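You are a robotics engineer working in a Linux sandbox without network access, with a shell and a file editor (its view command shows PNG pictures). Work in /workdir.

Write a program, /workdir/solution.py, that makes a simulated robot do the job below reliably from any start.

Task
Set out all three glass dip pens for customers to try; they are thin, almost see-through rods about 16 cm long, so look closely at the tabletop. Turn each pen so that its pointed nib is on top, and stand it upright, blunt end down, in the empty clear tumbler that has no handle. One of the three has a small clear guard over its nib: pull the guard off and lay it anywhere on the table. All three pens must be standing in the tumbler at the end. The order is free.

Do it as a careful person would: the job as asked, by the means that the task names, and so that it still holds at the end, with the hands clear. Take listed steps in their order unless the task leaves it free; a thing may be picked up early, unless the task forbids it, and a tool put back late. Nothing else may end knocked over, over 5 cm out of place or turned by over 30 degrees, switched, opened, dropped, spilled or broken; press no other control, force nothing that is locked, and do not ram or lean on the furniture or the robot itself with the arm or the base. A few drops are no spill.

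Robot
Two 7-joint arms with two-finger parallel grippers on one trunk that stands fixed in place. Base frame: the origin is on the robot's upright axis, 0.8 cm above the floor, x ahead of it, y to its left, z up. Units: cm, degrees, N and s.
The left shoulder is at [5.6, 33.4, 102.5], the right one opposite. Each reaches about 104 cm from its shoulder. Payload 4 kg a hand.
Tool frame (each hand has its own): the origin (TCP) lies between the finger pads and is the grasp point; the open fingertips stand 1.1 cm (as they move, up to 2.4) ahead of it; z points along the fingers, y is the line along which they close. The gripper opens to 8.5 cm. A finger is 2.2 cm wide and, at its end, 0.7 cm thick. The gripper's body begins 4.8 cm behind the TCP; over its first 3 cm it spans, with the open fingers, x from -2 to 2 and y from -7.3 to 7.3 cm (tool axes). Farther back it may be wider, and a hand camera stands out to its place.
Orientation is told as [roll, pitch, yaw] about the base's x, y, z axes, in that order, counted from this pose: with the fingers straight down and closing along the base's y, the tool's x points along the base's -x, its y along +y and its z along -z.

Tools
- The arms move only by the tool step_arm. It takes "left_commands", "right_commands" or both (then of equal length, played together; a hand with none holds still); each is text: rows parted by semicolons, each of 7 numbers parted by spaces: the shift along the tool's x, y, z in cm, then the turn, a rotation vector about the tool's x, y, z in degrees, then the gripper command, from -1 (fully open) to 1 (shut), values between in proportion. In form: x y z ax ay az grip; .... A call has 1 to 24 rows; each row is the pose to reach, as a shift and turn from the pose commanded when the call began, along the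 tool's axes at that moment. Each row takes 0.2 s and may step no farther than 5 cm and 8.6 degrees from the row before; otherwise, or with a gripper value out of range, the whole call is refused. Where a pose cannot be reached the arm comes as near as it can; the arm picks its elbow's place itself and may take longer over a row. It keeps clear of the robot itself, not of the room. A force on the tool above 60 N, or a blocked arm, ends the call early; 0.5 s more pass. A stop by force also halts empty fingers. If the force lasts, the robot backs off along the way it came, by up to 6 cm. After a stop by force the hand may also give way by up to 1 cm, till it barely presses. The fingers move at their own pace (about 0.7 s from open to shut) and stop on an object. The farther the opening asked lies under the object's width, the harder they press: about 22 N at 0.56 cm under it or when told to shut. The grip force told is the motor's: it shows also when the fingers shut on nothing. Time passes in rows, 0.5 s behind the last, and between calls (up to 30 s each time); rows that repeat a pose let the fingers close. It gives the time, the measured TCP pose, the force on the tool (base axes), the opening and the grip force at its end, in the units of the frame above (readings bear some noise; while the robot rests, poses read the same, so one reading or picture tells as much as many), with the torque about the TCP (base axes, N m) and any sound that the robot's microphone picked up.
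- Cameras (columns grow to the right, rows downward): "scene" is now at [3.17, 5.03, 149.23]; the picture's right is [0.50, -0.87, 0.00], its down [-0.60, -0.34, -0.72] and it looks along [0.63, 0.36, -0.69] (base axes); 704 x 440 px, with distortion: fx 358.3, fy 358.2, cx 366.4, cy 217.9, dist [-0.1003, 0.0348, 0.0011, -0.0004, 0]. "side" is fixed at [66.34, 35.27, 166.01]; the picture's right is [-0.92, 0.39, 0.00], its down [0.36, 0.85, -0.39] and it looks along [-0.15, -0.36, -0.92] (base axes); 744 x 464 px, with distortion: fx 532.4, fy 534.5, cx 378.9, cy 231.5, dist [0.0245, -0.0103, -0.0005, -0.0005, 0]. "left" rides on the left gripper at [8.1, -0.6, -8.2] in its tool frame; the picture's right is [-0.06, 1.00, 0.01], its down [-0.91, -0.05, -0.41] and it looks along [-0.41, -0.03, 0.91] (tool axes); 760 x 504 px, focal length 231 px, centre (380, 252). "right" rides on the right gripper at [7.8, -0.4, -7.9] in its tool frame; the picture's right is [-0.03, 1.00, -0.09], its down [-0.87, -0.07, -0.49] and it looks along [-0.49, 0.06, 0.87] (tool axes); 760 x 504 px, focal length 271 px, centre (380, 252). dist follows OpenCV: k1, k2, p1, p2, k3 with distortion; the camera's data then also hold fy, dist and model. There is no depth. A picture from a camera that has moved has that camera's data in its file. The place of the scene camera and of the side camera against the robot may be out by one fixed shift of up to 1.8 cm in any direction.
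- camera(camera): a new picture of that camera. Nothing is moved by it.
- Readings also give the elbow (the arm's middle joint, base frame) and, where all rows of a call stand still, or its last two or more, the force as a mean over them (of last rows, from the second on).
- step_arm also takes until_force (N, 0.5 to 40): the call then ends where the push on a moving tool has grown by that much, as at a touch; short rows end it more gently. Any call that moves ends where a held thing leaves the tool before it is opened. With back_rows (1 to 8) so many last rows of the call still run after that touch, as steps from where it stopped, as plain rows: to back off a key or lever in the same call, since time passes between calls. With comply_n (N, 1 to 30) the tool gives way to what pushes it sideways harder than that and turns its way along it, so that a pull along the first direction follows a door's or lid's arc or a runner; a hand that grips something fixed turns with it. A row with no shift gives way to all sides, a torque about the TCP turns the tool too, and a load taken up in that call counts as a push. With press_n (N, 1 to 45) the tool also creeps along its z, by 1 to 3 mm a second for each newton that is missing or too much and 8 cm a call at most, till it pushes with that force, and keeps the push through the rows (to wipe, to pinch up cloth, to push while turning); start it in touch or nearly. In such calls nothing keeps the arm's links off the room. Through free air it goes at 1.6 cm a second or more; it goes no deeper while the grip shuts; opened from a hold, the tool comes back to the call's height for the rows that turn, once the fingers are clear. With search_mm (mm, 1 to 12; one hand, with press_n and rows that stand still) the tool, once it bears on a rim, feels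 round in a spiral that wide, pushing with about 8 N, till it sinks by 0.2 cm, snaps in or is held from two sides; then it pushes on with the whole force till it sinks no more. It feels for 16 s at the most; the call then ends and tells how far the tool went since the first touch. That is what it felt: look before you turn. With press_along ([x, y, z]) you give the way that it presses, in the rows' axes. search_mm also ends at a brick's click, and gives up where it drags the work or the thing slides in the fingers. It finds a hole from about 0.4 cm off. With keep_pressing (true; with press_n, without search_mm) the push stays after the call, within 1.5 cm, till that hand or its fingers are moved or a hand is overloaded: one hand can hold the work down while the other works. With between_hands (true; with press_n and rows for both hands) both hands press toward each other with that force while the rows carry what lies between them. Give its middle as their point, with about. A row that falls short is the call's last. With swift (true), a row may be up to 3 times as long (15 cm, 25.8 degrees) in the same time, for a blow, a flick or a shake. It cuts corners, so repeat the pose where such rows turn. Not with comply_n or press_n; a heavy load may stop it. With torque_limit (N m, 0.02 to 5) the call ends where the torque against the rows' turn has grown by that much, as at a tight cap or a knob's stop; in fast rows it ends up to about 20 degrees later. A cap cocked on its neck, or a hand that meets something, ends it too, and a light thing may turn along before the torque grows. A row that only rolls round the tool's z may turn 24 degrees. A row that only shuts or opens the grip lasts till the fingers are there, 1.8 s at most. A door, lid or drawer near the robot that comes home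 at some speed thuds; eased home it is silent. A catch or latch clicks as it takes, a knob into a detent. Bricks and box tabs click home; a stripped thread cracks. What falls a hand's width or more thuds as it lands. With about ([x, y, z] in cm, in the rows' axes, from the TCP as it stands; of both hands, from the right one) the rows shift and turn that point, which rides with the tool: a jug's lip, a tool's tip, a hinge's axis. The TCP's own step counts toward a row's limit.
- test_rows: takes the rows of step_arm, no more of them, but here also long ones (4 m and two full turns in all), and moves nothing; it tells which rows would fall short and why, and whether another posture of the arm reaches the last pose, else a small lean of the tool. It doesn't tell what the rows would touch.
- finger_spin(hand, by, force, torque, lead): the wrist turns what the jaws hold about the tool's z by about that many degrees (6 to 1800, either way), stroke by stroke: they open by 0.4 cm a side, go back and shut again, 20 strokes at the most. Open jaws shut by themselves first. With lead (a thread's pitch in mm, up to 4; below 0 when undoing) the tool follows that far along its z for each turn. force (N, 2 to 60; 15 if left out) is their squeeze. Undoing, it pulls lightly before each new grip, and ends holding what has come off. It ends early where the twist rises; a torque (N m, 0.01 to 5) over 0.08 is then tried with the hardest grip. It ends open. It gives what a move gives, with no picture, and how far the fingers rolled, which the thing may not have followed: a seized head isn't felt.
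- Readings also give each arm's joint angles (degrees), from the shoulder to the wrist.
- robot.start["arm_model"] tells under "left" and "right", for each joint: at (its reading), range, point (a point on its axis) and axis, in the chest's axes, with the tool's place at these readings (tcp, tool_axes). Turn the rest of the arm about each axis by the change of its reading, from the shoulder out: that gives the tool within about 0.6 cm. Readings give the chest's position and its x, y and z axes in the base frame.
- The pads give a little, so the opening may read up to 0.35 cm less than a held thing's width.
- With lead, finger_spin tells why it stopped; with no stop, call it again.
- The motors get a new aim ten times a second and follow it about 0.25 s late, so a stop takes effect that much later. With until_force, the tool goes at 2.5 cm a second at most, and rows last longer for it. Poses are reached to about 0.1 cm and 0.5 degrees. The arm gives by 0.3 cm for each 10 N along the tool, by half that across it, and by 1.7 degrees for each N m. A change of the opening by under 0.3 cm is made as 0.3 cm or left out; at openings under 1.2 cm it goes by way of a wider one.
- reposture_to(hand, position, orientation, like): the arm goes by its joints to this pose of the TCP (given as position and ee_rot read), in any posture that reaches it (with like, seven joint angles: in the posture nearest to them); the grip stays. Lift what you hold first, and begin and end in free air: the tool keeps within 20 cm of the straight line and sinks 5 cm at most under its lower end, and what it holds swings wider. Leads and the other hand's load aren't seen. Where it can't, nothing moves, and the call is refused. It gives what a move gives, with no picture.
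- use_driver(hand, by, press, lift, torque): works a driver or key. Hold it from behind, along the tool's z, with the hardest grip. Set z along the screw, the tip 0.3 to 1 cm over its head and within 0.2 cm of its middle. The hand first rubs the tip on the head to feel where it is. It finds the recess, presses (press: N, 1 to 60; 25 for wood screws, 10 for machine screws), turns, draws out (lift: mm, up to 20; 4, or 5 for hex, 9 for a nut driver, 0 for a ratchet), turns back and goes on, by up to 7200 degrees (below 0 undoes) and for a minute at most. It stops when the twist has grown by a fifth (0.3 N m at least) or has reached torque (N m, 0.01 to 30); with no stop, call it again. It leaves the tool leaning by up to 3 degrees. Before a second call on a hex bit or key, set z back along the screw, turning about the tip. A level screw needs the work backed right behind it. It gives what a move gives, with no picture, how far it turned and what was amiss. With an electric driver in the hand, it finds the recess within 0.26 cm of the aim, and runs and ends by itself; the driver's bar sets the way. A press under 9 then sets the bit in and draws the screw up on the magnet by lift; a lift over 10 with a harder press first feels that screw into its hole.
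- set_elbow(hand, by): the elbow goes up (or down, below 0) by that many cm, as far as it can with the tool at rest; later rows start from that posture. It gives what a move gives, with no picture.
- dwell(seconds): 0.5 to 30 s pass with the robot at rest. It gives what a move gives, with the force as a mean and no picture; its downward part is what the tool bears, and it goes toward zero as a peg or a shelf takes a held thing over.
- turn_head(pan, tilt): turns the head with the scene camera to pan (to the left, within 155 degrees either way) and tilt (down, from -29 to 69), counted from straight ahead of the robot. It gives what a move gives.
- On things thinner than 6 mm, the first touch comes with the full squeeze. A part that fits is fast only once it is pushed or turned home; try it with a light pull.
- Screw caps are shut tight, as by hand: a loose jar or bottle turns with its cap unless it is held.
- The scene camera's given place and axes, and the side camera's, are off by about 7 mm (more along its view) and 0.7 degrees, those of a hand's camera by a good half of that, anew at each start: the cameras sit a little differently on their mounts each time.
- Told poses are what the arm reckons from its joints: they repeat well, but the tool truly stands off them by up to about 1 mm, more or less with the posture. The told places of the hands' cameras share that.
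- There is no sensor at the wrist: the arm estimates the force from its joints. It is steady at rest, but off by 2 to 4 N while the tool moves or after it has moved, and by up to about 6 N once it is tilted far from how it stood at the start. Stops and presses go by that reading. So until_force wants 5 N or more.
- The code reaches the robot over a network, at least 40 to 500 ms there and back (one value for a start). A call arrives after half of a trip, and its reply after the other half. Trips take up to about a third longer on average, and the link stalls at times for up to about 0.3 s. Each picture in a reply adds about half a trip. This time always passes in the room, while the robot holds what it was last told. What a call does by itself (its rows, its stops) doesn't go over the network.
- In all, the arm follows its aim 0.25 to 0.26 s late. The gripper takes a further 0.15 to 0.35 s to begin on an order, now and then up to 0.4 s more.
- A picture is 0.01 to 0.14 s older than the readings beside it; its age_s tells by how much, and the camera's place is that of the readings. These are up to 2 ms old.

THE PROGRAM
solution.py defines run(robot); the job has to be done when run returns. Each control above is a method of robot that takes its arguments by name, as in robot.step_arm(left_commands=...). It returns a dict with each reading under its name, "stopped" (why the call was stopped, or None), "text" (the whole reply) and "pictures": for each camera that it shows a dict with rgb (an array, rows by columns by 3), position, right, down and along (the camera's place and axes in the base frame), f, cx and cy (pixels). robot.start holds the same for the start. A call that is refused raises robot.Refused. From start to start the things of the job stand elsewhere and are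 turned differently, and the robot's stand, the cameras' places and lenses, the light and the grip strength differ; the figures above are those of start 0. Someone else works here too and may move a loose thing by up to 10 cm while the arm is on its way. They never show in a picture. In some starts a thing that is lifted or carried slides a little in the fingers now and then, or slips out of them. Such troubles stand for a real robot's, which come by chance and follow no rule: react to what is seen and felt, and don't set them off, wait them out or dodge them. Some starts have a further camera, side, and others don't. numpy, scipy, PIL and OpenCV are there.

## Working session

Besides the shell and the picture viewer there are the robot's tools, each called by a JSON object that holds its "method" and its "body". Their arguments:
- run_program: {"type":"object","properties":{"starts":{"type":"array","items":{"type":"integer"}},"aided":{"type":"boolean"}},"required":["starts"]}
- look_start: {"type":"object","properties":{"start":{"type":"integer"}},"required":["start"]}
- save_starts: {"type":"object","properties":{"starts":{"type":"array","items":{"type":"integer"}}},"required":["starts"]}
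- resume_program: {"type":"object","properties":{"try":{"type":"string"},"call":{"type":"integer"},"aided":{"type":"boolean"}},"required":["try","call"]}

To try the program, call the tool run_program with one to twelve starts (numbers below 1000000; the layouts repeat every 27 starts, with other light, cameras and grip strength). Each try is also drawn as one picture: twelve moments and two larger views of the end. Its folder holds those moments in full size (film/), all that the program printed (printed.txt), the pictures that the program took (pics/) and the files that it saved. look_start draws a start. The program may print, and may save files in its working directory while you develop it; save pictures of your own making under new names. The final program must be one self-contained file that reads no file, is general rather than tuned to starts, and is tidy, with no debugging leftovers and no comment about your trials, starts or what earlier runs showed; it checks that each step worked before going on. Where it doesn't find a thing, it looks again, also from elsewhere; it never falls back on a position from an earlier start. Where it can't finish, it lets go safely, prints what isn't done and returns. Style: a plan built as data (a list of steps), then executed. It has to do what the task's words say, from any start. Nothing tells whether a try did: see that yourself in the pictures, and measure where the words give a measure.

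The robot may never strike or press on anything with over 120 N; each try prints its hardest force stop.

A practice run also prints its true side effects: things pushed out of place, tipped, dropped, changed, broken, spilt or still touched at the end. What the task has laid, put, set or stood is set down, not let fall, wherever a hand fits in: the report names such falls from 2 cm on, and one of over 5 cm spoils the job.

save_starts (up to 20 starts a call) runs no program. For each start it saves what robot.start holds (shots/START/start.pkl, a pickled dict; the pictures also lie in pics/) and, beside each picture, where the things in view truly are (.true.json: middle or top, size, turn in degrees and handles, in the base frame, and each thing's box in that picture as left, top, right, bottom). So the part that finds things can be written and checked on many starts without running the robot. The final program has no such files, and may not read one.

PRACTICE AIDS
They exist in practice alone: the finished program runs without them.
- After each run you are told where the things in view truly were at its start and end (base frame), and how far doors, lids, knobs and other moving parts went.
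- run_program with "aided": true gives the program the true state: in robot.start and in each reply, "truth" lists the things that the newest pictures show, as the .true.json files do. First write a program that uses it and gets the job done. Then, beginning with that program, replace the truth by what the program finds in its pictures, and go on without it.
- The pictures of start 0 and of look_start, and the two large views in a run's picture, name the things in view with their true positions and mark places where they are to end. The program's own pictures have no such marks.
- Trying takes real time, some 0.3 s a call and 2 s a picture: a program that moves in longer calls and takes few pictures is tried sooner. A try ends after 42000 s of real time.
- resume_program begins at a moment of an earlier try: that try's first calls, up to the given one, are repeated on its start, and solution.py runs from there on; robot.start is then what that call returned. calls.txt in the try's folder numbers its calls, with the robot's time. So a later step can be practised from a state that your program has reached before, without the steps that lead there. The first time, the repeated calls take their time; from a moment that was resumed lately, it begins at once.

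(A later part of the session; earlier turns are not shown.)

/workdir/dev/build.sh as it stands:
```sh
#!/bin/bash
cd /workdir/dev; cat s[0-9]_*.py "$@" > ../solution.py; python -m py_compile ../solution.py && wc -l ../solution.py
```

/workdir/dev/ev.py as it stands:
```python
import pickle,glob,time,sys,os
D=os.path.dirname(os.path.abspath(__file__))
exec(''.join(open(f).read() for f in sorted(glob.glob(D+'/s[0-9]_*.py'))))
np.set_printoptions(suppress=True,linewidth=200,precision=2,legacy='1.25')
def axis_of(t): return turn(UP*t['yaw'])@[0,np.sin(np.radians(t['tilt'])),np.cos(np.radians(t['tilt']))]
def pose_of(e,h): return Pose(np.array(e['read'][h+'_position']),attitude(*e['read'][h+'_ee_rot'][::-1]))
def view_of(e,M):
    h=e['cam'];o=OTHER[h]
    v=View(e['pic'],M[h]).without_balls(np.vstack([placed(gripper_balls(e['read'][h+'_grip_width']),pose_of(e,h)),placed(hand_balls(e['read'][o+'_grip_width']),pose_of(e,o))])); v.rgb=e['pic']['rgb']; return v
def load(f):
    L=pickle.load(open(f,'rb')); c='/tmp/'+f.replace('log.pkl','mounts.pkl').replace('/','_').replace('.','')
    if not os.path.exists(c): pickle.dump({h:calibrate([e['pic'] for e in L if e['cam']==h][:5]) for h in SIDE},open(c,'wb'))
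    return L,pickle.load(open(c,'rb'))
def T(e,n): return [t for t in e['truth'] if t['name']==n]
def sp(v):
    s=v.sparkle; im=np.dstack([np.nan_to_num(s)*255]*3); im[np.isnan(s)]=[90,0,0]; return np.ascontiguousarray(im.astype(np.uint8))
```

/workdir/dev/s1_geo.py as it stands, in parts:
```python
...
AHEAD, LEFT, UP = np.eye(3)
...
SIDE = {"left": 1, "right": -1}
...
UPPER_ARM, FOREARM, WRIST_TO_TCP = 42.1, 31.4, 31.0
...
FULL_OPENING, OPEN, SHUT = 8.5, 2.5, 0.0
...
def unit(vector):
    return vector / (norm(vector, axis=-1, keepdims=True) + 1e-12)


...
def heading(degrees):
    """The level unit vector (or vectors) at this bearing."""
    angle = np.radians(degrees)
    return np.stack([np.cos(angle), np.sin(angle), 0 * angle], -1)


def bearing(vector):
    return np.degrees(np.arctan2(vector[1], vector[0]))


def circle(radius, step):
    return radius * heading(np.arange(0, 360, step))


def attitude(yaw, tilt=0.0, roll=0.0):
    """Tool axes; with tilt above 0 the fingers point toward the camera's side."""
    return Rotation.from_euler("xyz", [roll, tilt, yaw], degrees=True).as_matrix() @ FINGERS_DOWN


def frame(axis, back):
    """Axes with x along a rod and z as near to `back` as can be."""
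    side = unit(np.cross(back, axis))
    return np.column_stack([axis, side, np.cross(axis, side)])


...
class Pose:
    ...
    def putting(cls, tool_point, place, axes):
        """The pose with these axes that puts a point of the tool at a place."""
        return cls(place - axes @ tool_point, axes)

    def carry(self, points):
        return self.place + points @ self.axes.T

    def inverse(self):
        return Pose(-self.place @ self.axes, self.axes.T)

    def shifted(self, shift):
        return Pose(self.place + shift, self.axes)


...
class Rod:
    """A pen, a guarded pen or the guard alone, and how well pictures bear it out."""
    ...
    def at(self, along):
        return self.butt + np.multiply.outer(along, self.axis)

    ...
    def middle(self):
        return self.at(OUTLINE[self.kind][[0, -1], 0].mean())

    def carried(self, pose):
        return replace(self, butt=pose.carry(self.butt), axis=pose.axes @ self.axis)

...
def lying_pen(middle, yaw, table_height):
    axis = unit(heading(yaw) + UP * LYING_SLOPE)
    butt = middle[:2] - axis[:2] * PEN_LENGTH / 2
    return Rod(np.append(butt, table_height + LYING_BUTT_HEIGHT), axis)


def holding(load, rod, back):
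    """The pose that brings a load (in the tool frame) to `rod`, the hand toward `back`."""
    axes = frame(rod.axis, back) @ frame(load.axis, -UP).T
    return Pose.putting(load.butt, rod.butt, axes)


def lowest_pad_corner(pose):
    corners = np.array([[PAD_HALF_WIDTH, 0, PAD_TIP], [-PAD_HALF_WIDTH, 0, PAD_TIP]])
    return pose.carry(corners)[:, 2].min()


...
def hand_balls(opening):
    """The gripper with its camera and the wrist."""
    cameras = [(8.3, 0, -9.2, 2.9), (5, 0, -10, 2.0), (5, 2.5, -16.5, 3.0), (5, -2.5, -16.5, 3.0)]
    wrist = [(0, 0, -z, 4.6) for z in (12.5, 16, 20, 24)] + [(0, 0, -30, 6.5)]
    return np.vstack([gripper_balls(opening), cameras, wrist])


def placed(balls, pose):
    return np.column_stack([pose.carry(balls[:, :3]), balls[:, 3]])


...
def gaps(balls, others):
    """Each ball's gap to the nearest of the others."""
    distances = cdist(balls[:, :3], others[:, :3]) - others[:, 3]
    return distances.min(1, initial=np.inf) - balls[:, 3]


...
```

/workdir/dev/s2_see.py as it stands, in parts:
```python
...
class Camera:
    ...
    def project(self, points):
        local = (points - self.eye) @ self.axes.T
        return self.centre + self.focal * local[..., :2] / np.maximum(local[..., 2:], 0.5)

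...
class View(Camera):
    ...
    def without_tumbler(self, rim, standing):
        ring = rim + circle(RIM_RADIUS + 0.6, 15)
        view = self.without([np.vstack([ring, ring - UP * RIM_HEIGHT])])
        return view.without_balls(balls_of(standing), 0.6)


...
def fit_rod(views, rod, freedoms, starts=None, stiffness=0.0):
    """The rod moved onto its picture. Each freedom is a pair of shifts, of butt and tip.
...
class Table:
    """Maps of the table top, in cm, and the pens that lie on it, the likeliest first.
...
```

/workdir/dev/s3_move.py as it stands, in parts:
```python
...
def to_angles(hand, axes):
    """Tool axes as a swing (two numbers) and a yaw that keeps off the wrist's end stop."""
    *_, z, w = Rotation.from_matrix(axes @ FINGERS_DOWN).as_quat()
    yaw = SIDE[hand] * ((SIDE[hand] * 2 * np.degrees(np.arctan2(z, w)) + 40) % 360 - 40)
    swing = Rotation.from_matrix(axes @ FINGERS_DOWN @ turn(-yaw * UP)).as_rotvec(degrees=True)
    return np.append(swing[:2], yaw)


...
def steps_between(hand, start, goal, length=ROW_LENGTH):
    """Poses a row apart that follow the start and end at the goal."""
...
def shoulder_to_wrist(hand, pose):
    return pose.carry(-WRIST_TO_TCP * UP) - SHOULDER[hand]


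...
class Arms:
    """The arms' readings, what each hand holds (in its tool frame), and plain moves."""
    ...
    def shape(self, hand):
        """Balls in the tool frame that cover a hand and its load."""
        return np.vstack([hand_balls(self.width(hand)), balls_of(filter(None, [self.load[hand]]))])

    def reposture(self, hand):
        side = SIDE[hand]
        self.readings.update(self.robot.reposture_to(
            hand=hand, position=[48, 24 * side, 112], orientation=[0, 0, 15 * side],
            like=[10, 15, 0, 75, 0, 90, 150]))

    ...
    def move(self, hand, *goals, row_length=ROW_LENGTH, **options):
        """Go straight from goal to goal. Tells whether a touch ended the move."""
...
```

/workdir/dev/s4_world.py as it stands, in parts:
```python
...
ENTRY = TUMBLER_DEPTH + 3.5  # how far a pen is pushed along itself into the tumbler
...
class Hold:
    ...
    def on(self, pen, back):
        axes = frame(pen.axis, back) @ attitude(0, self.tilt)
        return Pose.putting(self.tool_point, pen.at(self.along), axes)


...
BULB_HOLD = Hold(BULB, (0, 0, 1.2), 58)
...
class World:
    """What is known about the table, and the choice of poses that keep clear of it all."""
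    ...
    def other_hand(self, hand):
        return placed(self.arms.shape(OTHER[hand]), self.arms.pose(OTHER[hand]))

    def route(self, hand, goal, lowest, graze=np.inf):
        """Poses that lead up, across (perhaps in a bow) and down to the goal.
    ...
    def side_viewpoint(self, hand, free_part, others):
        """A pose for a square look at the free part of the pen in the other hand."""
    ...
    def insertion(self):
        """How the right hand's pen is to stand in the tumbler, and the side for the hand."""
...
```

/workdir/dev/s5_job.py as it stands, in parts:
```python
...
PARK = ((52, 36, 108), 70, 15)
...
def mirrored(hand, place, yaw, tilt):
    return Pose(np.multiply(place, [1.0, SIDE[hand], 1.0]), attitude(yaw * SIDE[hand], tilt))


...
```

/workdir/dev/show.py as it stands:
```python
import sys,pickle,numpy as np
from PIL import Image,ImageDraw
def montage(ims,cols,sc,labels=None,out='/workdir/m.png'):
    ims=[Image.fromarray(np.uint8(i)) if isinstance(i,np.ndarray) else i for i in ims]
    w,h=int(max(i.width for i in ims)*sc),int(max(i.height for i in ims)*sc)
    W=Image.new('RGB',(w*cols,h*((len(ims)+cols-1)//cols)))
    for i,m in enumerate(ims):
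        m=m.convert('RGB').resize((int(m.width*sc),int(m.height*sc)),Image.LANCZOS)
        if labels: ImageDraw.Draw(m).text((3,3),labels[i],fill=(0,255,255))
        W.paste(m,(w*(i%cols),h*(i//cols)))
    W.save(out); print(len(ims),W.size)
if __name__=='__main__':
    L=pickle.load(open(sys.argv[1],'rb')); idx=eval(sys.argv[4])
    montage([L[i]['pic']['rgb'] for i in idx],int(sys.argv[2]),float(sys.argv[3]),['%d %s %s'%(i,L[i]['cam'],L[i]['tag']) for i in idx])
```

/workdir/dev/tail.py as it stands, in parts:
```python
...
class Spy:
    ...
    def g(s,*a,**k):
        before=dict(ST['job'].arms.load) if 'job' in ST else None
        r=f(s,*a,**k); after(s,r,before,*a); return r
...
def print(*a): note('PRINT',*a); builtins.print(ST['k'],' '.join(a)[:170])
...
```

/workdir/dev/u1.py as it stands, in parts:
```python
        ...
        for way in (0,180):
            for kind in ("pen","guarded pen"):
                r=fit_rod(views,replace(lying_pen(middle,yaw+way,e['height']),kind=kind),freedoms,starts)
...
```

View /workdir/m.png

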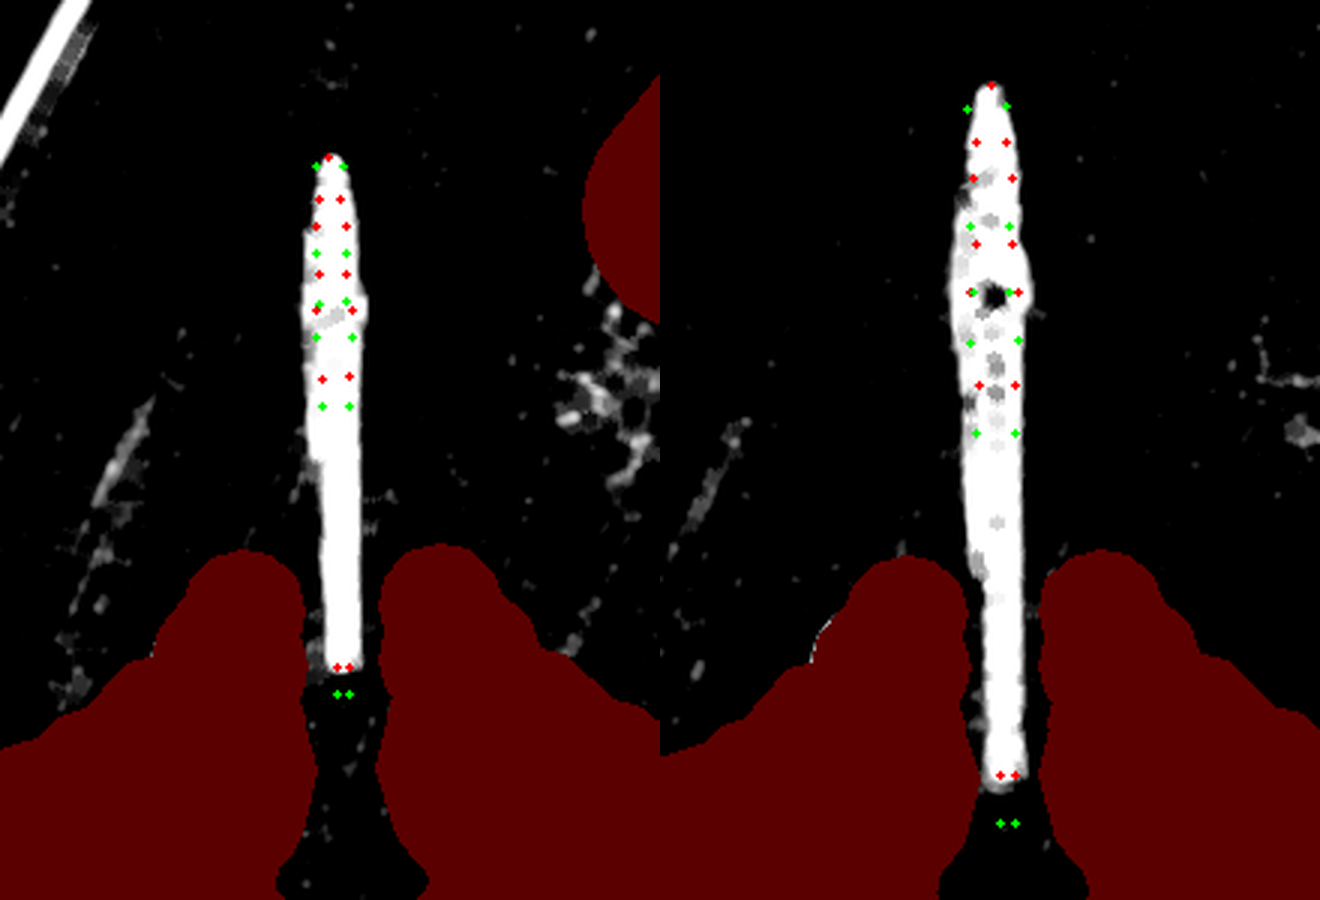

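```bash
cd /workdir && cat dev/t3.py; echo ------; for f in dev/t5.py dev/t6.py dev/t7.py dev/t8.py dev/t9.py; do echo "## $f"; cat $f; done; nproc; python - <<'EOF'
import pickle
for r in ('011_start2','013_start9'):
    L=pickle.load(open(f'/workdir/runs/{r}/log.pkl','rb')); print([(e['cam'][0],e['tag']) for e in L], L[0].keys())
EOF
```

```text
import ev
from ev import *
from multiprocessing import Pool
from show import montage
src=open('s2_see.py').read(); src=src[src.index('class Table'):].replace("            if likeness >","            INFO.append((likeness,pen.match))\n            if likeness >"); ev.INFO=[]; exec(src,ev.__dict__)
def one(f):
    cv2.setNumThreads(1); ev.INFO.clear()
    L,M=load(f); E=[e for e in L if e['tag']=='survey']; V=[view_of(e,M) for e in E]
    g=[t for e in E for t in T(e,'rinse glass')][0]; zt=g['foot_top_z'][0]
    t0=time.time(); z=find_table_height(V); rim=find_rim(V,z+8.4); t1=time.time(); tb=ev.Table([v.without_tumbler(rim,[]) for v in V],z,rim)
    TP=[t for e in E for t in T(e,'glass pen')]
    def d(p):
        c=p.at(7.9); t=min(TP,key=lambda t:np.linalg.norm(t['centre']-c)); e=c-t['centre']
        return ('%s%s'%(e[:2],'' if axis_of(t)@p.axis>0 else 'FLIP') if np.linalg.norm(e)<2 else 'X')+p.kind[0]
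    print(f[8:19],'dz %.1f'%(z-zt),rim[:2]-g['centre'][:2],' '.join(d(p) for p in sorted(tb.pens,key=lambda p:p.butt[0])),' '.join('%.2f/%.1f'%i for i in ev.INFO),'%.0f'%(time.time()-t0),flush=True)
    pickle.dump((z,rim,tb.__dict__),open('/tmp/tb_%s.pkl'%f.split('start')[1].split('/')[0],'wb'))
    return np.dstack([np.clip(tb.room*25,0,255),(tb.off_clutter<0)*150,(tb.inward<0)*200])[::-1,::-1]
with Pool(2) as p: montage(p.map(one,sorted(glob.glob('../runs/01[13]_*/log.pkl'))),4,.6)
------
## dev/t5.py
import ev
from ev import *
data=[load(f) for f in sorted(glob.glob('../runs/01[13]_*/log.pkl'))]
for LV,CL,HALO in ((.2,1,1.4),(.2,1,1.8),(.2,2,1.8),(.17,1,1.8),(.17,2,2.1)):
    ev.LV,ev.CL,ev.HALO=LV,CL,HALO
    R={True:[],False:[]}; H={True:[],False:[]}; err=[]; herr=[]; ms=[]
    for L,M in data:
        zt=[t for e in L for t in T(e,'rinse glass')][0]['foot_top_z'][0]
        for i,e in enumerate(L):
            if e['tag']=='near' and L[i+1]['tag']=='grasp':
                V=[view_of(x,M) for x in (L[i-1],e)]; P=pose_of(L[i+1],'left').place
                t=min(T(e,'glass pen'),key=lambda t:np.linalg.norm(t['centre']-P)); a=axis_of(t); c=np.array(t['centre']); yaw=bearing(a)
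                G=any(np.linalg.norm(g['centre']-(c+7.3*a))<1 for g in T(e,'nib guard'))
                ahead,aside=heading(yaw),heading(yaw+90); F={}
                for g in (False,True):
                    F[g]=fit_pen(V,replace(lying_pen(c,yaw,zt),guarded=g),[(ahead,ahead),(aside,0*UP),(0*UP,aside)])
                R[G].append(F[True][0]-F[False][0]); err.append([*((F[G][1].at(7.9)-c)@np.array([ahead,aside]).T)]); ms.append(F[G][1].match)
            if e['tag'] in('held','pulled'):
                V=[view_of(e,M)]; P=pose_of(e,'left'); t=min(T(e,'glass pen'),key=lambda t:np.linalg.norm(t['centre']-P.place)); a=axis_of(t); c=np.array(t['centre'])
                G=any(np.linalg.norm(g['centre']-(c+7.3*a))<1 for g in T(e,'nib guard')); F={}
                for g in (False,True): F[g]=fit_pen(V,Pen(c-7.9*a,a,g),[(a,a),(0*UP,P.axes[:,1])])
                H[G].append(F[True][0]-F[False][0]); herr.append((F[G][1].at(7.9)-c)@a)
    print(LV,CL,HALO,'near G',np.sort(R[True])[:6],'U',np.sort(R[False])[::-1][:6],'err',np.mean(err,0),np.std(err,0),'m',np.min(ms).round(2))
    print('     held G',np.sort(H[True])[:6],'U',np.sort(H[False])[::-1][:6],np.mean(herr).round(2),np.std(herr).round(2))
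## dev/t6.py
from ev import *
for f in sorted(glob.glob('../runs/013_*/log.pkl')):
    L,M=load(f)
    for e in (L[3],L[8]):
        g=np.float32(e['pic']['rgb']).mean(2); sm=blur(g,.7); en=np.sqrt(blur((sm-blur(g,1.5))**2,1.2))
        print(f[12:19],e['cam'][0],np.array([np.percentile(en[(sm>=a)&(sm<a+25)],30) if ((sm>=a)&(sm<a+25)).sum()>6000 else np.nan for a in range(0,250,25)]))
## dev/t7.py
from ev import *
from multiprocessing import Pool
from show import montage
def one(f):
    cv2.setNumThreads(1)
    L,M=load(f); E=[e for e in L if e['tag']=='stood']; out=[]; ims=[]
    for i in (0,2,4):
        V=[view_of(e,M) for e in E[i:i+2]]; g=T(E[i],'rinse glass')[0]; zt=g['foot_top_z'][0]
        rim=find_rim(V,zt+8.4); P=find_standing_pens(V,rim)
        TP=[t for t in T(E[i+1],'glass pen') if t['tilt']<60]
        out.append(' '.join('%.1f/%.2f'%(min(np.linalg.norm(t['centre']-p.at(7.9)) for t in TP),p.match) for p in P))
        if i==4:
            v=V[1]; im=sp(v).astype(np.uint8).copy()
            for p in P: cv2.line(im,*[tuple(np.int32(q)) for q in v.project(p.at(np.array([0,15.8])))],(255,0,0),1)
            c=np.int32(v.project(rim)); 
            ims+= [cv2.getRectSubPix(np.ascontiguousarray(x),(200,200),tuple(map(float,c))) for x in (v.rgb,im)]
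    print(f[8:19],' | '.join(out),flush=True); return ims
with Pool(2) as p: R=p.map(one,sorted(glob.glob('../runs/013_*/log.pkl')))
montage(sum(R,[])[:18],6,1.3)
## dev/t8.py
from ev import *
from multiprocessing import Pool
from show import montage
def one(f):
    cv2.setNumThreads(1); rng=np.random.default_rng(1)
    L,M=load(f); out={'pre':[],'given':[]}; ims=[]
    for i,e in enumerate(L):
        if (e['tag']=='pre' and e['cam']=='right') or e['tag']=='given':
            h='left' if e['tag']=='pre' else 'right'; s=6.3 if h=='left' else 11.3
            V=[view_of(x,M) for x in L[i:i+2]]; P=pose_of(e,h); t=min(T(e,'glass pen'),key=lambda t:np.linalg.norm(t['centre']-P.place)); a=axis_of(t); c=np.array(t['centre'])
            G=any(np.linalg.norm(g['centre']-(c+7.3*a))<1 for g in T(e,'nib guard'))
            a2=turn(P.axes[:,1],rng.uniform(-10,10))@a; g=c+(s-7.9)*a; s2=s+rng.uniform(-1.2,1.2)
            ev_,p=fit_held_pen(V,Pen(g-a2*s2,a2,G),s2,P.axes[:,1]); k=15.5 if h=='left' else 0
            d=p.at(k)-(c+(k-7.9)*a); y=P.axes[:,1]; n=np.cross(a,y); n*=np.sign(n[2])
            out[e['tag']].append([d@a,d@y,d@n,p.match])
            if e['tag']=='given' and not ims: ims=[V[0].rgb]
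    return out,ims
with Pool(2) as p: R=p.map(one,sorted(glob.glob('../runs/013_*/log.pkl')))
for k in ('pre','given'):
    A=np.array(sum((r[0][k] for r in R),[])); print(k,len(A),A.mean(0),A.std(0),A.min(0),A.max(0))
montage(sum((r[1] for r in R),[])[:4],2,.6)
## dev/t9.py
from ev import *
from multiprocessing import Pool
class Mock(Arms):
    def __init__(s):
        s.p={h:Pose(np.array([55,36*k,106.]),attitude(80*k,35)) for h,k in SIDE.items()}; s.park=dict(s.p); s.load=dict.fromkeys(SIDE)
    def pose(s,h): return s.p[h]
    def width(s,h): return .7 if s.load[h] else 2.5
def one(f):
    z,rim,d=pickle.load(open(f,'rb')); tb=Table.__new__(Table); tb.__dict__=d
    A=Mock(); W=World(A); W.height,W.rim,W.table,W.lying=z,rim,tb,sorted(tb.pens[:3],key=lambda p:(p.kind=='pen',norm(p.middle()-rim)))
    out=[f[8:-4]+' rim %s'%rim[:2].round()]; TT={}
    def tm(n,fn,*a):
        t=time.time(); r=fn(*a); TT[n]=max(TT.get(n,0),round(time.time()-t,1)); return r
    def go(h,p,*a):
        r=tm('route',W.route,h,p,*a); A.p[h]=p; return max(bottom(placed(A.shape(h),q))-z for q in r)
    try:
      while W.lying:
        pen=W.lying.pop(0); g=tm('grasp',W.grasp,pen,SIDE); go(g.hand,g.hover(10)); A.p[g.hand]=g.pose; l=A.load['left']=pen.carried(g.pose.inverse()); A.p['left']=g.pose.shifted(3*UP)
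        m=tm('meet',W.meeting_pose); h=go('left',m); p=A.held('left'); back=-m.axes[:,2]
        o='  %s s%.1f t%.0f | %s h%.0f/%.0f y%.0f p%.0f r%.0f'%(g.hand[0],l.along(UP*2.2),90-angle_between(l.axis,UP),p.middle()[:2].round(),p.butt[2]-z,h,bearing(p.axis),90-angle_between(p.axis,UP),90-angle_between(m.axes[:,1],UP))
        go('right',tm('side',W.side_viewpoint,'right',(10,16),W.other_hand('right')))
        if p.kind!='pen':
            q=GUARD_HOLD.on(p,back); go('right',q.shifted(4*p.axis)); A.load['right']=replace(p,kind='guard').carried(q.inverse()); r=tm('rest',W.resting_pose,'right'); go('right',r); W.guard=A.held('right'); A.load['right']=None; o+=' G%s'%W.guard.middle()[:2].round()
        q=BULB_HOLD.on(p,back); go('right',q.shifted(8*p.axis)); A.p['right']=q; A.load={'left':None,'right':replace(p,kind='pen').carried(q.inverse())}; A.p['left']=m.shifted(5*back-3*p.axis); go('left',A.park['left'])
        e,q=tm('ins',W.insertion); go('right',e,10.5); v=tm('side',W.side_viewpoint,'left',(0,8),W.other_hand('left')); go('left',v); eye=v.carry(EYE)-A.held('right').at(4); A.p['right']=q; p=A.held('right')
        o+=' | az%.0f l%.0f gap%.1f %s sq%.1f d%.0f'%(bearing(p.axis),angle_between(p.axis,UP),min(9,gaps(p.balls(),balls_of(W.standing)).min()),to_angles('right',q.axes).round(),abs(unit(eye)@q.axes[:,1]),norm(eye)); out.append(o)
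        u=unit((p.at(7.6)-rim)*[1,1,0]); W.standing.append(Rod(rim-7.2*UP-2.75*u,unit(5.4*u+7.2*UP))); A.load['right']=None; A.p['right']=e; go('left',A.park['left']); go('right',A.park['right'])
    except Trouble as t: out.append('TROUBLE %s'%t)
    print('\n'.join(out),TT if f.endswith('3.pkl') else '',flush=True)
with Pool(2) as p: p.map(one,['/tmp/tb_%d.pkl'%i for i in (1,3,4,7,13,16,14,15)])
2
[('l', 'survey'), ('l', 'survey'), ('l', 'survey'), ('l', 'survey'), ('l', 'survey'), ('r', 'survey'), ('r', 'survey'), ('r', 'survey'), ('r', 'survey'), ('r', 'survey'), ('l', 'near'), ('l', 'near'), ('l', 'grasp'), ('l', 'held'), ('r', 'pre'), ('l', 'pre'), ('r', 'taken'), ('r', 'over'), ('r', 'in'), ('r', 'back'), ('r', 'stood'), ('r', 'stood'), ('l', 'near'), ('l', 'near'), ('l', 'grasp'), ('l', 'held'), ('r', 'pre'), ('l', 'pre'), ('l', 'pulled'), ('r', 'laid'), ('r', 'pre'), ('l', 'pre'), ('r', 'taken'), ('r', 'over'), ('r', 'in'), ('r', 'back'), ('r', 'stood'), ('r', 'stood'), ('l', 'near'), ('l', 'near'), ('l', 'grasp'), ('l', 'held'), ('r', 'pre'), ('l', 'pre'), ('r', 'taken'), ('r', 'over'), ('r', 'in'), ('r', 'back'), ('r', 'stood'), ('r', 'stood')] dict_keys(['cam', 'tag', 'pic', 'truth', 'read'])
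[('l', 'survey'), ('l', 'survey'), ('l', 'survey'), ('l', 'survey'), ('l', 'survey'), ('r', 'survey'), ('r', 'survey'), ('r', 'survey'), ('r', 'survey'), ('r', 'survey'), ('l', 'near'), ('l', 'near'), ('l', 'grasp'), ('l', 'held'), ('r', 'pre'), ('l', 'pre'), ('l', 'given'), ('r', 'taken'), ('r', 'over'), ('r', 'in'), ('r', 'back'), ('r', 'stood'), ('r', 'stood'), ('l', 'near'), ('l', 'near'), ('l', 'grasp'), ('l', 'held'), ('r', 'pre'), ('l', 'pre'), ('l', 'pulled'), ('r', 'laid'), ('r', 'pre'), ('l', 'pre'), ('l', 'given'), ('r', 'taken'), ('r', 'over'), ('r', 'in'), ('r', 'back'), ('r', 'stood'), ('r', 'stood'), ('l', 'near'), ('l', 'near'), ('l', 'grasp'), ('l', 'held'), ('r', 'pre'), ('l', 'pre'), ('l', 'given'), ('r', 'taken'), ('r', 'over'), ('r', 'in'), ('r', 'back'), ('r', 'stood'), ('r', 'stood')] dict_keys(['cam', 'tag', 'pic', 'truth', 'read'])
```

```bash
cd /workdir/dev && cat > u2.py <<'EOF'
from ev import *
from multiprocessing import Pool
def one(f):
    cv2.setNumThreads(1)
    L,M=load(f); out=[]
    zt=[t for e in L for t in T(e,'rinse glass')][0]['foot_top_z'][0]
    for i,e in enumerate(L):
        if e['tag']=='near' and L[i+1]['tag']=='grasp':
            V=[view_of(x,M) for x in (L[i-1],e)]; P=pose_of(L[i+1],'left').place
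            t=min(T(e,'glass pen'),key=lambda t:np.linalg.norm(t['centre']-P)); a=axis_of(t); c=np.array(t['centre']); yaw=bearing(a)
            G=any(np.linalg.norm(g['centre']-(c+7.3*a))<1 for g in T(e,'nib guard'))
            ahead,aside=heading(yaw),heading(yaw+90)
            freedoms = [(ahead, ahead), (aside, 0 * aside), (0 * aside, aside)]
            starts = list(product(np.arange(-2, 2.1, 0.5), (-0.4, 0, 0.4), (-0.4, 0, 0.4)))
            F=[fit_rod(V,replace(lying_pen(c,yaw+w,zt),kind=k),freedoms,starts) for w in (0,180) for k in ('pen','guarded pen')]
            out.append((G,[(r.evidence,r.match,(r.at(7.9)-c)@ahead) for r in F]))
    return out
with Pool(2) as p: R=sum(p.map(one,sorted(glob.glob('../runs/01[13]_*/log.pkl'))),[])
pickle.dump(R,open('/tmp/u2.pkl','wb'))
G=np.array([r[0] for r in R]); F=np.array([r[1] for r in R])
for pw in (0,.25,.5,.75,1):
    S=np.log(F[:,:,0])+pw*np.log(F[:,:,1]); d=S[:,1]-S[:,0]; fl=S[:,:2].max(1)-S[:,2:].max(1)
    print(pw,'G',np.sort(d[G])[:5],'U',np.sort(d[~G])[::-1][:5],'flip',np.sort(fl)[:5])
print(F[G,1,2],F[~G,0,2],F[G,0,2],F[~G,1,2])
EOF
python u2.py
```

```text
0 G [0.06 0.06 0.06 0.07 0.07] U [-0.   -0.01 -0.02 -0.03 -0.03] flip [0.09 0.11 0.13 0.15 0.17]
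0.25 G [0.05 0.05 0.06 0.06 0.07] U [-0.03 -0.03 -0.04 -0.05 -0.06] flip [0.14 0.16 0.18 0.19 0.21]
0.5 G [0.04 0.05 0.05 0.06 0.06] U [-0.05 -0.05 -0.07 -0.07 -0.09] flip [0.17 0.2  0.22 0.23 0.26]
0.75 G [0.03 0.04 0.04 0.05 0.06] U [-0.07 -0.07 -0.09 -0.09 -0.12] flip [0.2  0.24 0.25 0.27 0.3 ]
1 G [0.02 0.03 0.03 0.05 0.05] U [-0.09 -0.1  -0.11 -0.12 -0.14] flip [0.23 0.27 0.29 0.31 0.35]
[ 0.12 -0.21 -0.03 -0.27  0.15 -0.09  0.12 -0.18  0.12 -0.06  0.38  0.21  0.5  -0.24 -0.03  0.09] [ 0.29  0.21  0.08  0.24  0.36  0.15 -0.06  0.09  0.12  0.12 -0.09 -0.09  0.05  0.06 -0.3  -0.17  0.14  0.29  0.24  0.12  0.3   0.29  0.18  0.15  0.47  0.26 -0.15 -0.24 -0.    0.03  0.09  0.09] [0.85 0.66 0.56 0.83 0.88 0.02 1.01 0.67 1.04 0.41 1.44 0.85 1.15 0.29 0.88 0.98] [ 0.1  -0.26 -0.79 -0.74 -0.73 -0.91 -1.15 -0.91 -0.03 -0.53 -0.79 -0.74 -0.46 -0.27 -1.35 -1.38 -0.59 -0.38 -0.18 -0.   -0.41 -0.34 -0.05 -0.02 -0.47 -0.08 -0.47 -0.26 -0.29 -0.67 -0.13 -0.5 ]
```

```bash
cd /workdir/dev && cat > u3.py <<'EOF'
from ev import *
from show import montage
f=sys.argv[1]; ks=eval(sys.argv[2]); hand=sys.argv[3]
L,M=load(f); ims=[]
for e in L:
    if e['k'] in ks:
        v=view_of(e,M); rgb=v.rgb; v=v.without_tumbler(e['rim'],[Rod(**s) for s in e['standing']]); im=sp(v)
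        if e['load'][hand]:
            r=Rod(**e['load'][hand]).carried(pose_of(e,hand))
            for s in (0,5,11.3,15.8): cv2.circle(im,tuple(np.int32(v.project(r.at(s)).round())),3,(0,255,0),-1)
        ims+=[rgb,im]
montage(ims,4,.5)
EOF
python u3.py ../runs/014_start3/log.pkl "(66,67,110,111,206,207)" right
```

```text
12 (1520, 756)
```

View /workdir/m.png

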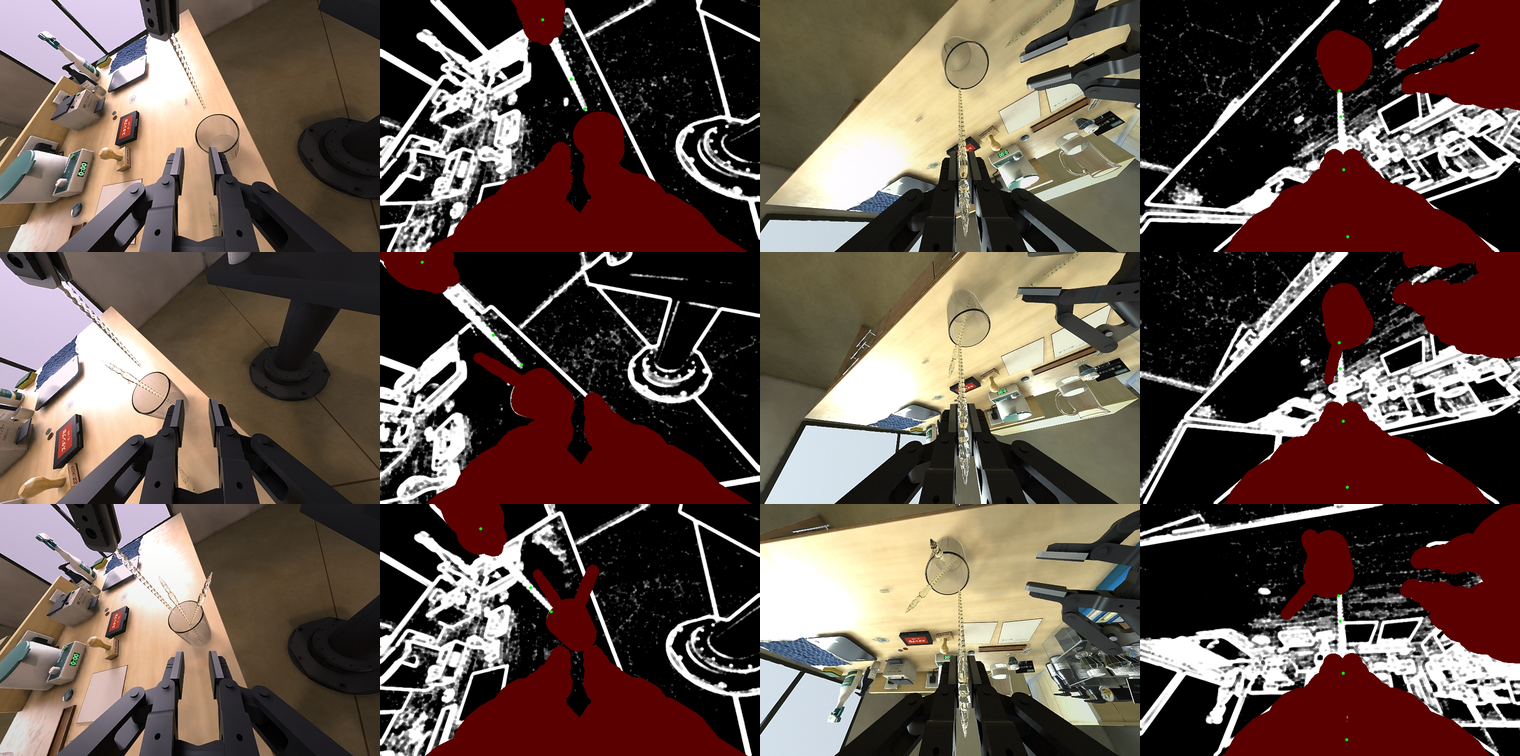

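```bash
cd /workdir && grep -n -B3 -A3 "out of reach\|short" runs/014_start13/out.txt | cut -c1-330 | head -60; ls runs/014_start13; grep -n "" runs/014_start13/calls.txt | sed -n 60,68p | cut -c1-400
```

```text
67-152 319.3   take right 1.0 [0.4, -0.9, 1.0] [0.5, -2.6, -1.7]
68-154 323.0 stand it in the tumbler
69-155 327.5   ins az55 l3 foot [-1.65  0.95] back 150
70:157 337.8   ! ['left hand out of reach, approached as far as the arm can: row 19 (row 19: the arm would meet the other arm; short by 0.7 cm and 1.0 degrees)']
71:157 337.8 PRINT Could not stand it in the tumbler: the left hand fell 9.7 cm short.
72-157 337.8 TROUBLE
73-157 337.8 clear the left hand
74-158 342.6 empty the right hand
--
91-212 454.1   take right 1.0 [0.7, 0.7, 1.5] [2.0, -3.1, -2.0]
92-214 458.0 stand it in the tumbler
93-215 462.6   ins az55 l3 foot [-1.65  0.95] back 150
94:217 472.8   ! ['left hand out of reach, approached as far as the arm can: row 19 (row 19: the arm would meet the other arm; short by 1.6 cm and 2.0 degrees)']
95:217 472.8 PRINT Could not stand it in the tumbler: the left hand fell 10.9 cm short.
96-217 472.8 TROUBLE
97-217 472.8 clear the left hand
98-218 477.6 empty the right hand
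--
115-272 589.0   take right 1.0 [0.6, -0.1, -0.3] [0.5, -3.6, -2.0]
116-274 592.7 stand it in the tumbler
117-275 596.9   ins az-115 l3 foot [-1.65  0.95] back 120
118:277 606.5   ! ['left hand out of reach, approached as far as the arm can: row 18 (row 18: the arm would meet the other arm; short by 1.3 cm and 2.0 degrees)']
119:277 606.5 PRINT Could not stand it in the tumbler: the left hand fell 12.9 cm short.
120-277 606.5 TROUBLE
121-277 606.5 clear the left hand
122-278 610.9 empty the right hand
calls.txt
film
film.png
log.pkl
out.txt
pics
printed.txt
solution.py
60:60 117.6 s step_arm
61:61 119.2 s step_arm
62:62 121.2 s step_arm
63:63 125.8 s step_arm
64:64 130.9 s step_arm
65:65 137.4 s step_arm
66:66 138.6 s step_arm
67:67 139.1 s camera
68:68 139.8 s camera
```

```bash
cd /workdir/dev && cat > u4.py <<'EOF'
from ev import *
pen=lying_pen(np.array([60,20.]),-90,80)
for tilt in (12,20,25,30,35):
    row=[]
    for along in (3,4,5,5.5,6,6.5,7,8):
        axes = attitude(bearing(-pen.axis), tilt)
        pose = Pose.putting([-0.6 * np.sign(tilt), 0, 2.2], pen.at(along), axes)
        pose = pose.shifted(UP * (80 - lowest_pad_corner(pose)))
        load=pen.carried(pose.inverse())
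        right = placed(hand_balls(OPEN), BULB_HOLD.on(load, -UP))
        g=gaps(right, hand_balls(OPEN)); row.append(g.min())
    print(tilt,np.array(row),hand_balls(OPEN)[np.argmin(g)], hand_balls(OPEN)[np.argmin(gaps(hand_balls(OPEN),right))])
EOF
python u4.py
```

```text
12 [ 0.17 -0.83 -1.83 -2.33 -2.83 -3.33 -3.83 -4.83] [ 8.3  0.  -9.2  2.9] [ 8.3  0.  -9.2  2.9]
20 [ 2.09  1.09  0.1  -0.39 -0.88 -1.37 -1.86 -2.83] [ 8.3  0.  -9.2  2.9] [ 8.3  0.  -9.2  2.9]
25 [ 3.34  2.35  1.36  0.87  0.38 -0.11 -0.59 -1.56] [ 8.3  0.  -9.2  2.9] [ 8.3  0.  -9.2  2.9]
30 [ 4.6   3.62  2.63  2.14  1.65  1.16  0.67 -0.29] [ 8.3  0.  -9.2  2.9] [ 8.3  0.  -9.2  2.9]
35 [5.32 4.33 3.34 2.85 2.36 1.87 1.39 0.44] [ 0.55 -1.6   1.8   0.75] [0.55 1.6  1.8  0.75]
```

```bash
cd /workdir/dev && cat > probe1.py <<'EOF'


import pickle,re
def run(robot):
    A=Arms(robot); rng=np.random.default_rng(0); out=[]
    for h in SIDE: A.reposture(h); A.opening[h]=OPEN
    for h in SIDE: A.move(h,mirrored(h,*PARK).shifted(8*UP))
    pen0=Rod(0*UP,AHEAD); load=pen0.carried(BULB_HOLD.on(pen0,UP).inverse())
    for back,lean in ((150,(0,0,1)),(200,(0,-.3,1)),(120,(0,.1,1))):
        pen=Rod(np.array([62,0,100.]),unit(np.array(lean,float)))
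        try: A.move('right',holding(load,pen,heading(back)))
        except Trouble as t: print(t); continue
        for i in range(40):
            axes=attitude(rng.choice([30,60,90,120]),rng.choice([-20,0,25,50]),rng.choice([0,-30]))
            goal=Pose(pen.at(4)+rng.uniform([-10,-2,-4],[8,6,16]),axes)
            mid=Pose(goal.place+[0,28,0],axes)
            now=A.pose('left'); poses=steps_between('left',now,mid,20)[1::3]+[mid]; poses+= [mid.shifted(-LEFT*1.6*k) for k in range(1,25-len(poses))]
            rows=[[*((p.place-now.place)@now.axes),*Rotation.from_matrix(now.axes.T@p.axes).as_rotvec(degrees=True),.41] for p in poses]
            t=robot.test_rows(left_commands='; '.join(' '.join('%.3f'%x for x in r) for r in rows))['text']
            out.append(dict(text=t,poses=[(p.place,p.axes) for p in poses],right=(A.pose('right').place,A.pose('right').axes),elbow=A.readings['right_elbow']))
    pickle.dump(out,open('probe.pkl','wb'))
EOF
./build.sh probe1.py
```

```text
1292 ../solution.py
```

{"method": "run_program", "body": {"starts": [0], "aided": true}}

```text
start 0: the program ran to its end; ended at 25 s after 87 calls; force stops 0; side effects: none; picture: runs/015_start0/film.png
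truly, at the start (base frame, cm): glass pen middle [64.9, 19.5, 79.6], turned -175.0 degrees; rinse glass middle [73.3, 4.0, 83.5], turned 171.0 degrees; glass pen middle [60.9, 19.1, 79.6], turned -175.0 degrees; glass pen middle [68.9, 19.9, 79.6], turned -175.0 degrees
truly, at the end (base frame, cm): glass pen middle [64.9, 19.5, 79.6], turned -175.0 degrees; rinse glass middle [73.3, 4.0, 83.5], turned 171.0 degrees; glass pen middle [60.9, 19.1, 79.6], turned -175.0 degrees; glass pen middle [68.9, 19.9, 79.6], turned -175.0 degrees; nib guard middle [65.6, 12.2, 79.9], turned -175.0 degrees; pen box middle [73.7, 40.7, 81.0], turned -85.0 degrees; pen box middle [73.4, 45.4, 81.0], turned -85.0 degrees; pen box lid middle [73.7, 40.7, 80.3], turned -85.0 degrees; pen box lid middle [73.4, 45.4, 80.3], turned -85.0 degrees; pen box middle [73.3, 49.9, 81.0], turned -85.0 degrees; souvenir stamp middle [92.8, 0.4, 83.1], turned -75.0 degrees; pen box lid middle [73.3, 49.9, 80.3], turned -85.0 degrees; pen box middle [72.3, 54.6, 81.0], turned -85.0 degrees
the right hand fell 3.1 cm short
```

```bash
cd /workdir/dev && ./build.sh tail.py && cat > u5.py <<'EOF'
from ev import *
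import re
O=pickle.load(open('../runs/015_start0/probe.pkl','rb')); print(O[0]['text'][:600])
def arm(hand,pose):
    a=shoulder_to_wrist(hand,pose); span=norm(a); along=(span**2+FOREARM**2-UPPER_ARM**2)/(2*span)
    f=frame(unit(a),UP)@[along,0,-np.sqrt(max(FOREARM**2-along**2,0))]; w=pose.carry(-31*UP)
    return np.array([[*(w-f*s),6.5] for s in (.2,.4,.6,.8,1)])
B=hand_balls(2.5)
for o in O:
    m=re.search(r'row (\d+): the arm would meet the other arm',o['text'])
    if not m: continue
    k=int(m.group(1))-1; R=Pose(*o['right']); s=''
    for p in o['poses'][k-1:k+1]:
        P=Pose(*p); l=np.vstack([placed(B,P),arm('left',P)]); r=np.vstack([placed(B,R),arm('right',R)])
        i=np.argmin(gaps(l,r)); j=np.argmin(gaps(r,l))
        s+=' %.1f'%gaps(l,r).min()
    nm=lambda i: B[i] if i<len(B) else 'arm%d'%(i-len(B))
    print(k,s,nm(i),nm(j))
print(arm('right',R)[-1],o['elbow'])
EOF
python u5.py
```

```text
1330 ../solution.py
left hand would fall short: row 12, 13, 14, 15, 16, 17, 18, 19, 20, 21, 22, 23, 24 (row 12: the arm would meet the other arm; short by 1.3 cm and 0.0 degrees; no clear posture reaches the last pose from here; it does with the tool turned by [-19.0, -19.0, -14.0] degrees about the base axes)
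11  -2.2 -3.2 [ 8.3  0.  -9.2  2.9] [  0.    0.  -20.    4.6]
23  -5.9 -6.4 [  5.    2.5 -16.5   3. ] [  0.    0.  -16.    4.6]
10  -2.5 -3.6 [  0.    0.  -30.    6.5] [  0.    0.  -30.    6.5]
15  -1.8 -2.4 [ 8.3  0.  -9.2  2.9] [  0.    0.  -20.    4.6]
18  -6.1 -7.4 arm0 [  0.    0.  -30.    6.5]
17  -6.5 -7.0 arm1 [  0.    0.  -30.    6.5]
20  -2.6 -3.4 [  5.   -2.5 -16.5   3. ] [ 8.3  0.  -9.2  2.9]
14  -3.0 -3.9 [  0.    0.  -30.    6.5] [  0.    0.  -30.    6.5]
13  -1.0 -2.3 [  5.    2.5 -16.5   3. ] [  0.    0.  -24.    4.6]
8  -2.6 -4.0 [  0.    0.  -24.    4.6] [  0.    0.  -30.    6.5]
12  -4.4 -5.5 [ 8.3  0.  -9.2  2.9] [  0.    0.  -12.5   4.6]
10  -5.5 -6.7 arm0 [  0.    0.  -30.    6.5]
17  -3.6 -4.8 [  0.    0.  -30.    6.5] [  0.    0.  -30.    6.5]
17  -1.7 -2.7 [ 8.3  0.  -9.2  2.9] [  0.    0.  -24.    4.6]
18  -1.8 -3.0 [ 8.3  0.  -9.2  2.9] [  0.    0.  -20.    4.6]
2  6.4 -4.0 [  0.    0.  -30.    6.5] [  0.    0.  -30.    6.5]
3  -1.4 -3.0 [  0.    0.  -30.    6.5] [  0.    0.  -30.    6.5]
23  -4.5 -3.3 [  0.    0.  -16.    4.6] [ 8.3  0.  -9.2  2.9]
18  -5.9 -6.2 arm1 [  0.    0.  -30.    6.5]
5  -1.2 -2.5 [  0.    0.  -30.    6.5] [  5.    2.5 -16.5   3. ]
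14  -3.3 -4.7 [  0.    0.  -30.    6.5] [  0.    0.  -30.    6.5]
16  -4.1 -4.8 [  0.    0.  -30.    6.5] arm1
14  -3.3 -3.7 arm1 [  0.    0.  -20.    4.6]
16  -3.3 -4.5 [  0.    0.  -30.    6.5] [  0.    0.  -24.    4.6]
19  -2.8 -4.1 [ 8.3  0.  -9.2  2.9] [  0.    0.  -20.    4.6]
21  -5.5 -6.7 arm0 [  0.    0.  -30.    6.5]
21  -2.7 -3.2 [ 8.3  0.  -9.2  2.9] [  0.    0.  -12.5   4.6]
22  -1.9 -2.2 [ 8.3  0.  -9.2  2.9] [  0.    0.  -16.    4.6]
20  -2.7 -3.2 [  5.   -2.5 -16.5   3. ] [ 8.3  0.  -9.2  2.9]
20  -4.2 -5.3 [  5.    2.5 -16.5   3. ] [  0.    0.  -16.    4.6]
21  -4.0 -4.5 [  0.    0.  -16.    4.6] [ 0.    5.03 -6.4   1.7 ]
20  -1.5 -2.8 [  0.    0.  -30.    6.5] [  5.    2.5 -16.5   3. ]
22  -4.4 -5.2 [  5.    2.5 -16.5   3. ] [  0.    0.  -12.5   4.6]
22  -4.5 -5.5 [ 8.3  0.  -9.2  2.9] [  0.    0.  -12.5   4.6]
19  -4.3 -4.7 [  5.   -2.5 -16.5   3. ] [  0.    0.  -12.5   4.6]
16  -3.3 -3.4 [  5.    2.5 -16.5   3. ] [ 0.    3.65 -3.    1.6 ]
[ 17.65 -28.19 142.67   6.5 ] [19.41, -31.8, 142.4]
```

```bash
cd /workdir/dev && cat > mock.py <<'EOF'
from ev import *
class Mock(Arms):
    def __init__(s):
        s.p={h:mirrored(h,*PARK) for h,k in SIDE.items()}; s.park=dict(s.p); s.load=dict.fromkeys(SIDE)
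    def pose(s,h): return s.p[h]
    def width(s,h): return .7 if s.load[h] else 2.5
def mockworld(n):
    z,rim,d=pickle.load(open('/tmp/tb_%d.pkl'%n,'rb')); tb=Table.__new__(Table); tb.__dict__=d
    A=Mock(); W=World(A); W.height,W.rim,W.table,W.lying=z,rim,tb,sorted(tb.pens[:3],key=lambda p:(p.kind=='pen',norm(p.middle()-rim)))
    return A,W
EOF
cat > u6.py <<'EOF'
from mock import *
A,W=mockworld(13); L,M=load('../runs/014_start13/log.pkl'); e=[e for e in L if e['k']<155][-1]
W.standing=[Rod(**s) for s in e['standing']]; W.lying=[]; print(W.rim,[(bearing(p.axis)) for p in W.standing])
pen0=Rod(0*UP,AHEAD); A.load['right']=pen0.carried(BULB_HOLD.on(pen0,UP).inverse())
pen,back=W.insertion(); print(bearing(pen.axis),bearing(back))
planned=holding(A.load['right'],pen,back); A.p['right']=planned.shifted(ENTRY*pen.axis)
swept = np.vstack([W.other_hand("left"), placed(A.shape("right"), planned)])
v=W.side_viewpoint('left',(-1,8),swept); print(v.place,to_angles('left',v.axes))
def arm(hand,pose):
    a=shoulder_to_wrist(hand,pose); span=norm(a); along=(span**2+FOREARM**2-UPPER_ARM**2)/(2*span)
    f=frame(unit(a),UP)@[along,0,-np.sqrt(max(FOREARM**2-along**2,0))]; w=pose.carry(-31*UP)
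    return np.array([[*(w-f*s),6.5] for s in (.2,.4,.6,.8,1)])
B=hand_balls(2.5); R=A.p['right']
for P in W.route('left',v,4):
    l=np.vstack([placed(B,P),arm('left',P)]); r=np.vstack([placed(B,R),arm('right',R)])
    print(P.place,P.carry(-31*UP),gaps(l,r).min().round(1),gaps(placed(B,P),placed(B,R)).min().round(1))
print(R.place,R.carry(-31*UP),arm('right',R)[-1])
for e in L:
    if e['tag'].startswith('stand') and e['cam']=='left': print(e['k'],[(np.array(e['read'][h+'_elbow']),arm(h,pose_of(e,h))[-1,:3]) for h in SIDE])
EOF
python u6.py
```

```text
[62.16 -2.47 89.1 ] [-108.38875422993054, -104.47273786900072]
55.000000000000334 150.0
[ 47.09  -3.66 105.45] [ 15.   -25.98 120.  ]
[ 52.  36. 108.] [ 54.74  43.54 137.94] 15.6 15.6
[ 49.18  33.36 107.83] [ 50.82  39.88 138.09] 12.9 12.9
[ 46.46  30.71 107.66] [ 46.99  36.21 138.16] 10.8 10.8
[ 43.96  28.07 107.49] [ 43.38  32.53 138.16] 8.2 8.2
[ 41.77  25.42 107.32] [ 40.06  28.84 138.08] 6.0 6.0
[ 39.97  22.78 107.15] [ 37.14  25.15 137.93] 4.4 4.4
[ 38.62  20.13 106.98] [ 34.68  21.46 137.7 ] 3.4 3.4
[ 37.77  17.49 106.81] [ 32.72  17.77 137.39] 3.0 3.0
[ 37.45  14.85 106.64] [ 31.29  14.08 137.01] 2.0 3.0
[ 37.64  12.2  106.47] [ 30.39  10.4  136.56] 0.4 3.4
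[ 38.33   9.56 106.3 ] [ 30.     6.73 136.03] -2.1 4.1
[ 39.48   6.91 106.13] [ 30.09   3.07 135.42] -4.4 2.7
[ 41.02   4.27 105.96] [ 30.58  -0.58 134.75] -7.9 1.1
[ 42.86   1.63 105.79] [ 31.41  -4.21 134.  ] -10.8 0.4
[ 44.92  -1.02 105.62] [ 32.47  -7.82 133.18] -9.6 1.3
[ 47.09  -3.66 105.45] [ 33.67 -11.41 132.3 ] -10.1 2.7
[ 60.57  -0.34 104.9 ] [ 47.04   8.87 131.22] [ 25.18 -13.44 134.47   6.5 ]
67 [(array([  5.19,  17.41, 141.6 ]), array([ 12.76,  24.79, 143.23])), (array([ 32.4, -19.3, 132.3]), array([ 32.18, -18.81, 132.26]))]
113 [(array([  7.3 ,   7.4 , 135.89]), array([ 17.74,  14.92, 138.66])), (array([ 25.81, -15.01, 135.  ]), array([ 24.94, -14.17, 135.05]))]
338 [(array([ 38.82,  33.9 , 128.81]), array([ 38.36,  30.01, 129.27])), (array([ 28.79, -23.28, 136.5 ]), array([ 26.18, -19.77, 137.  ]))]
```

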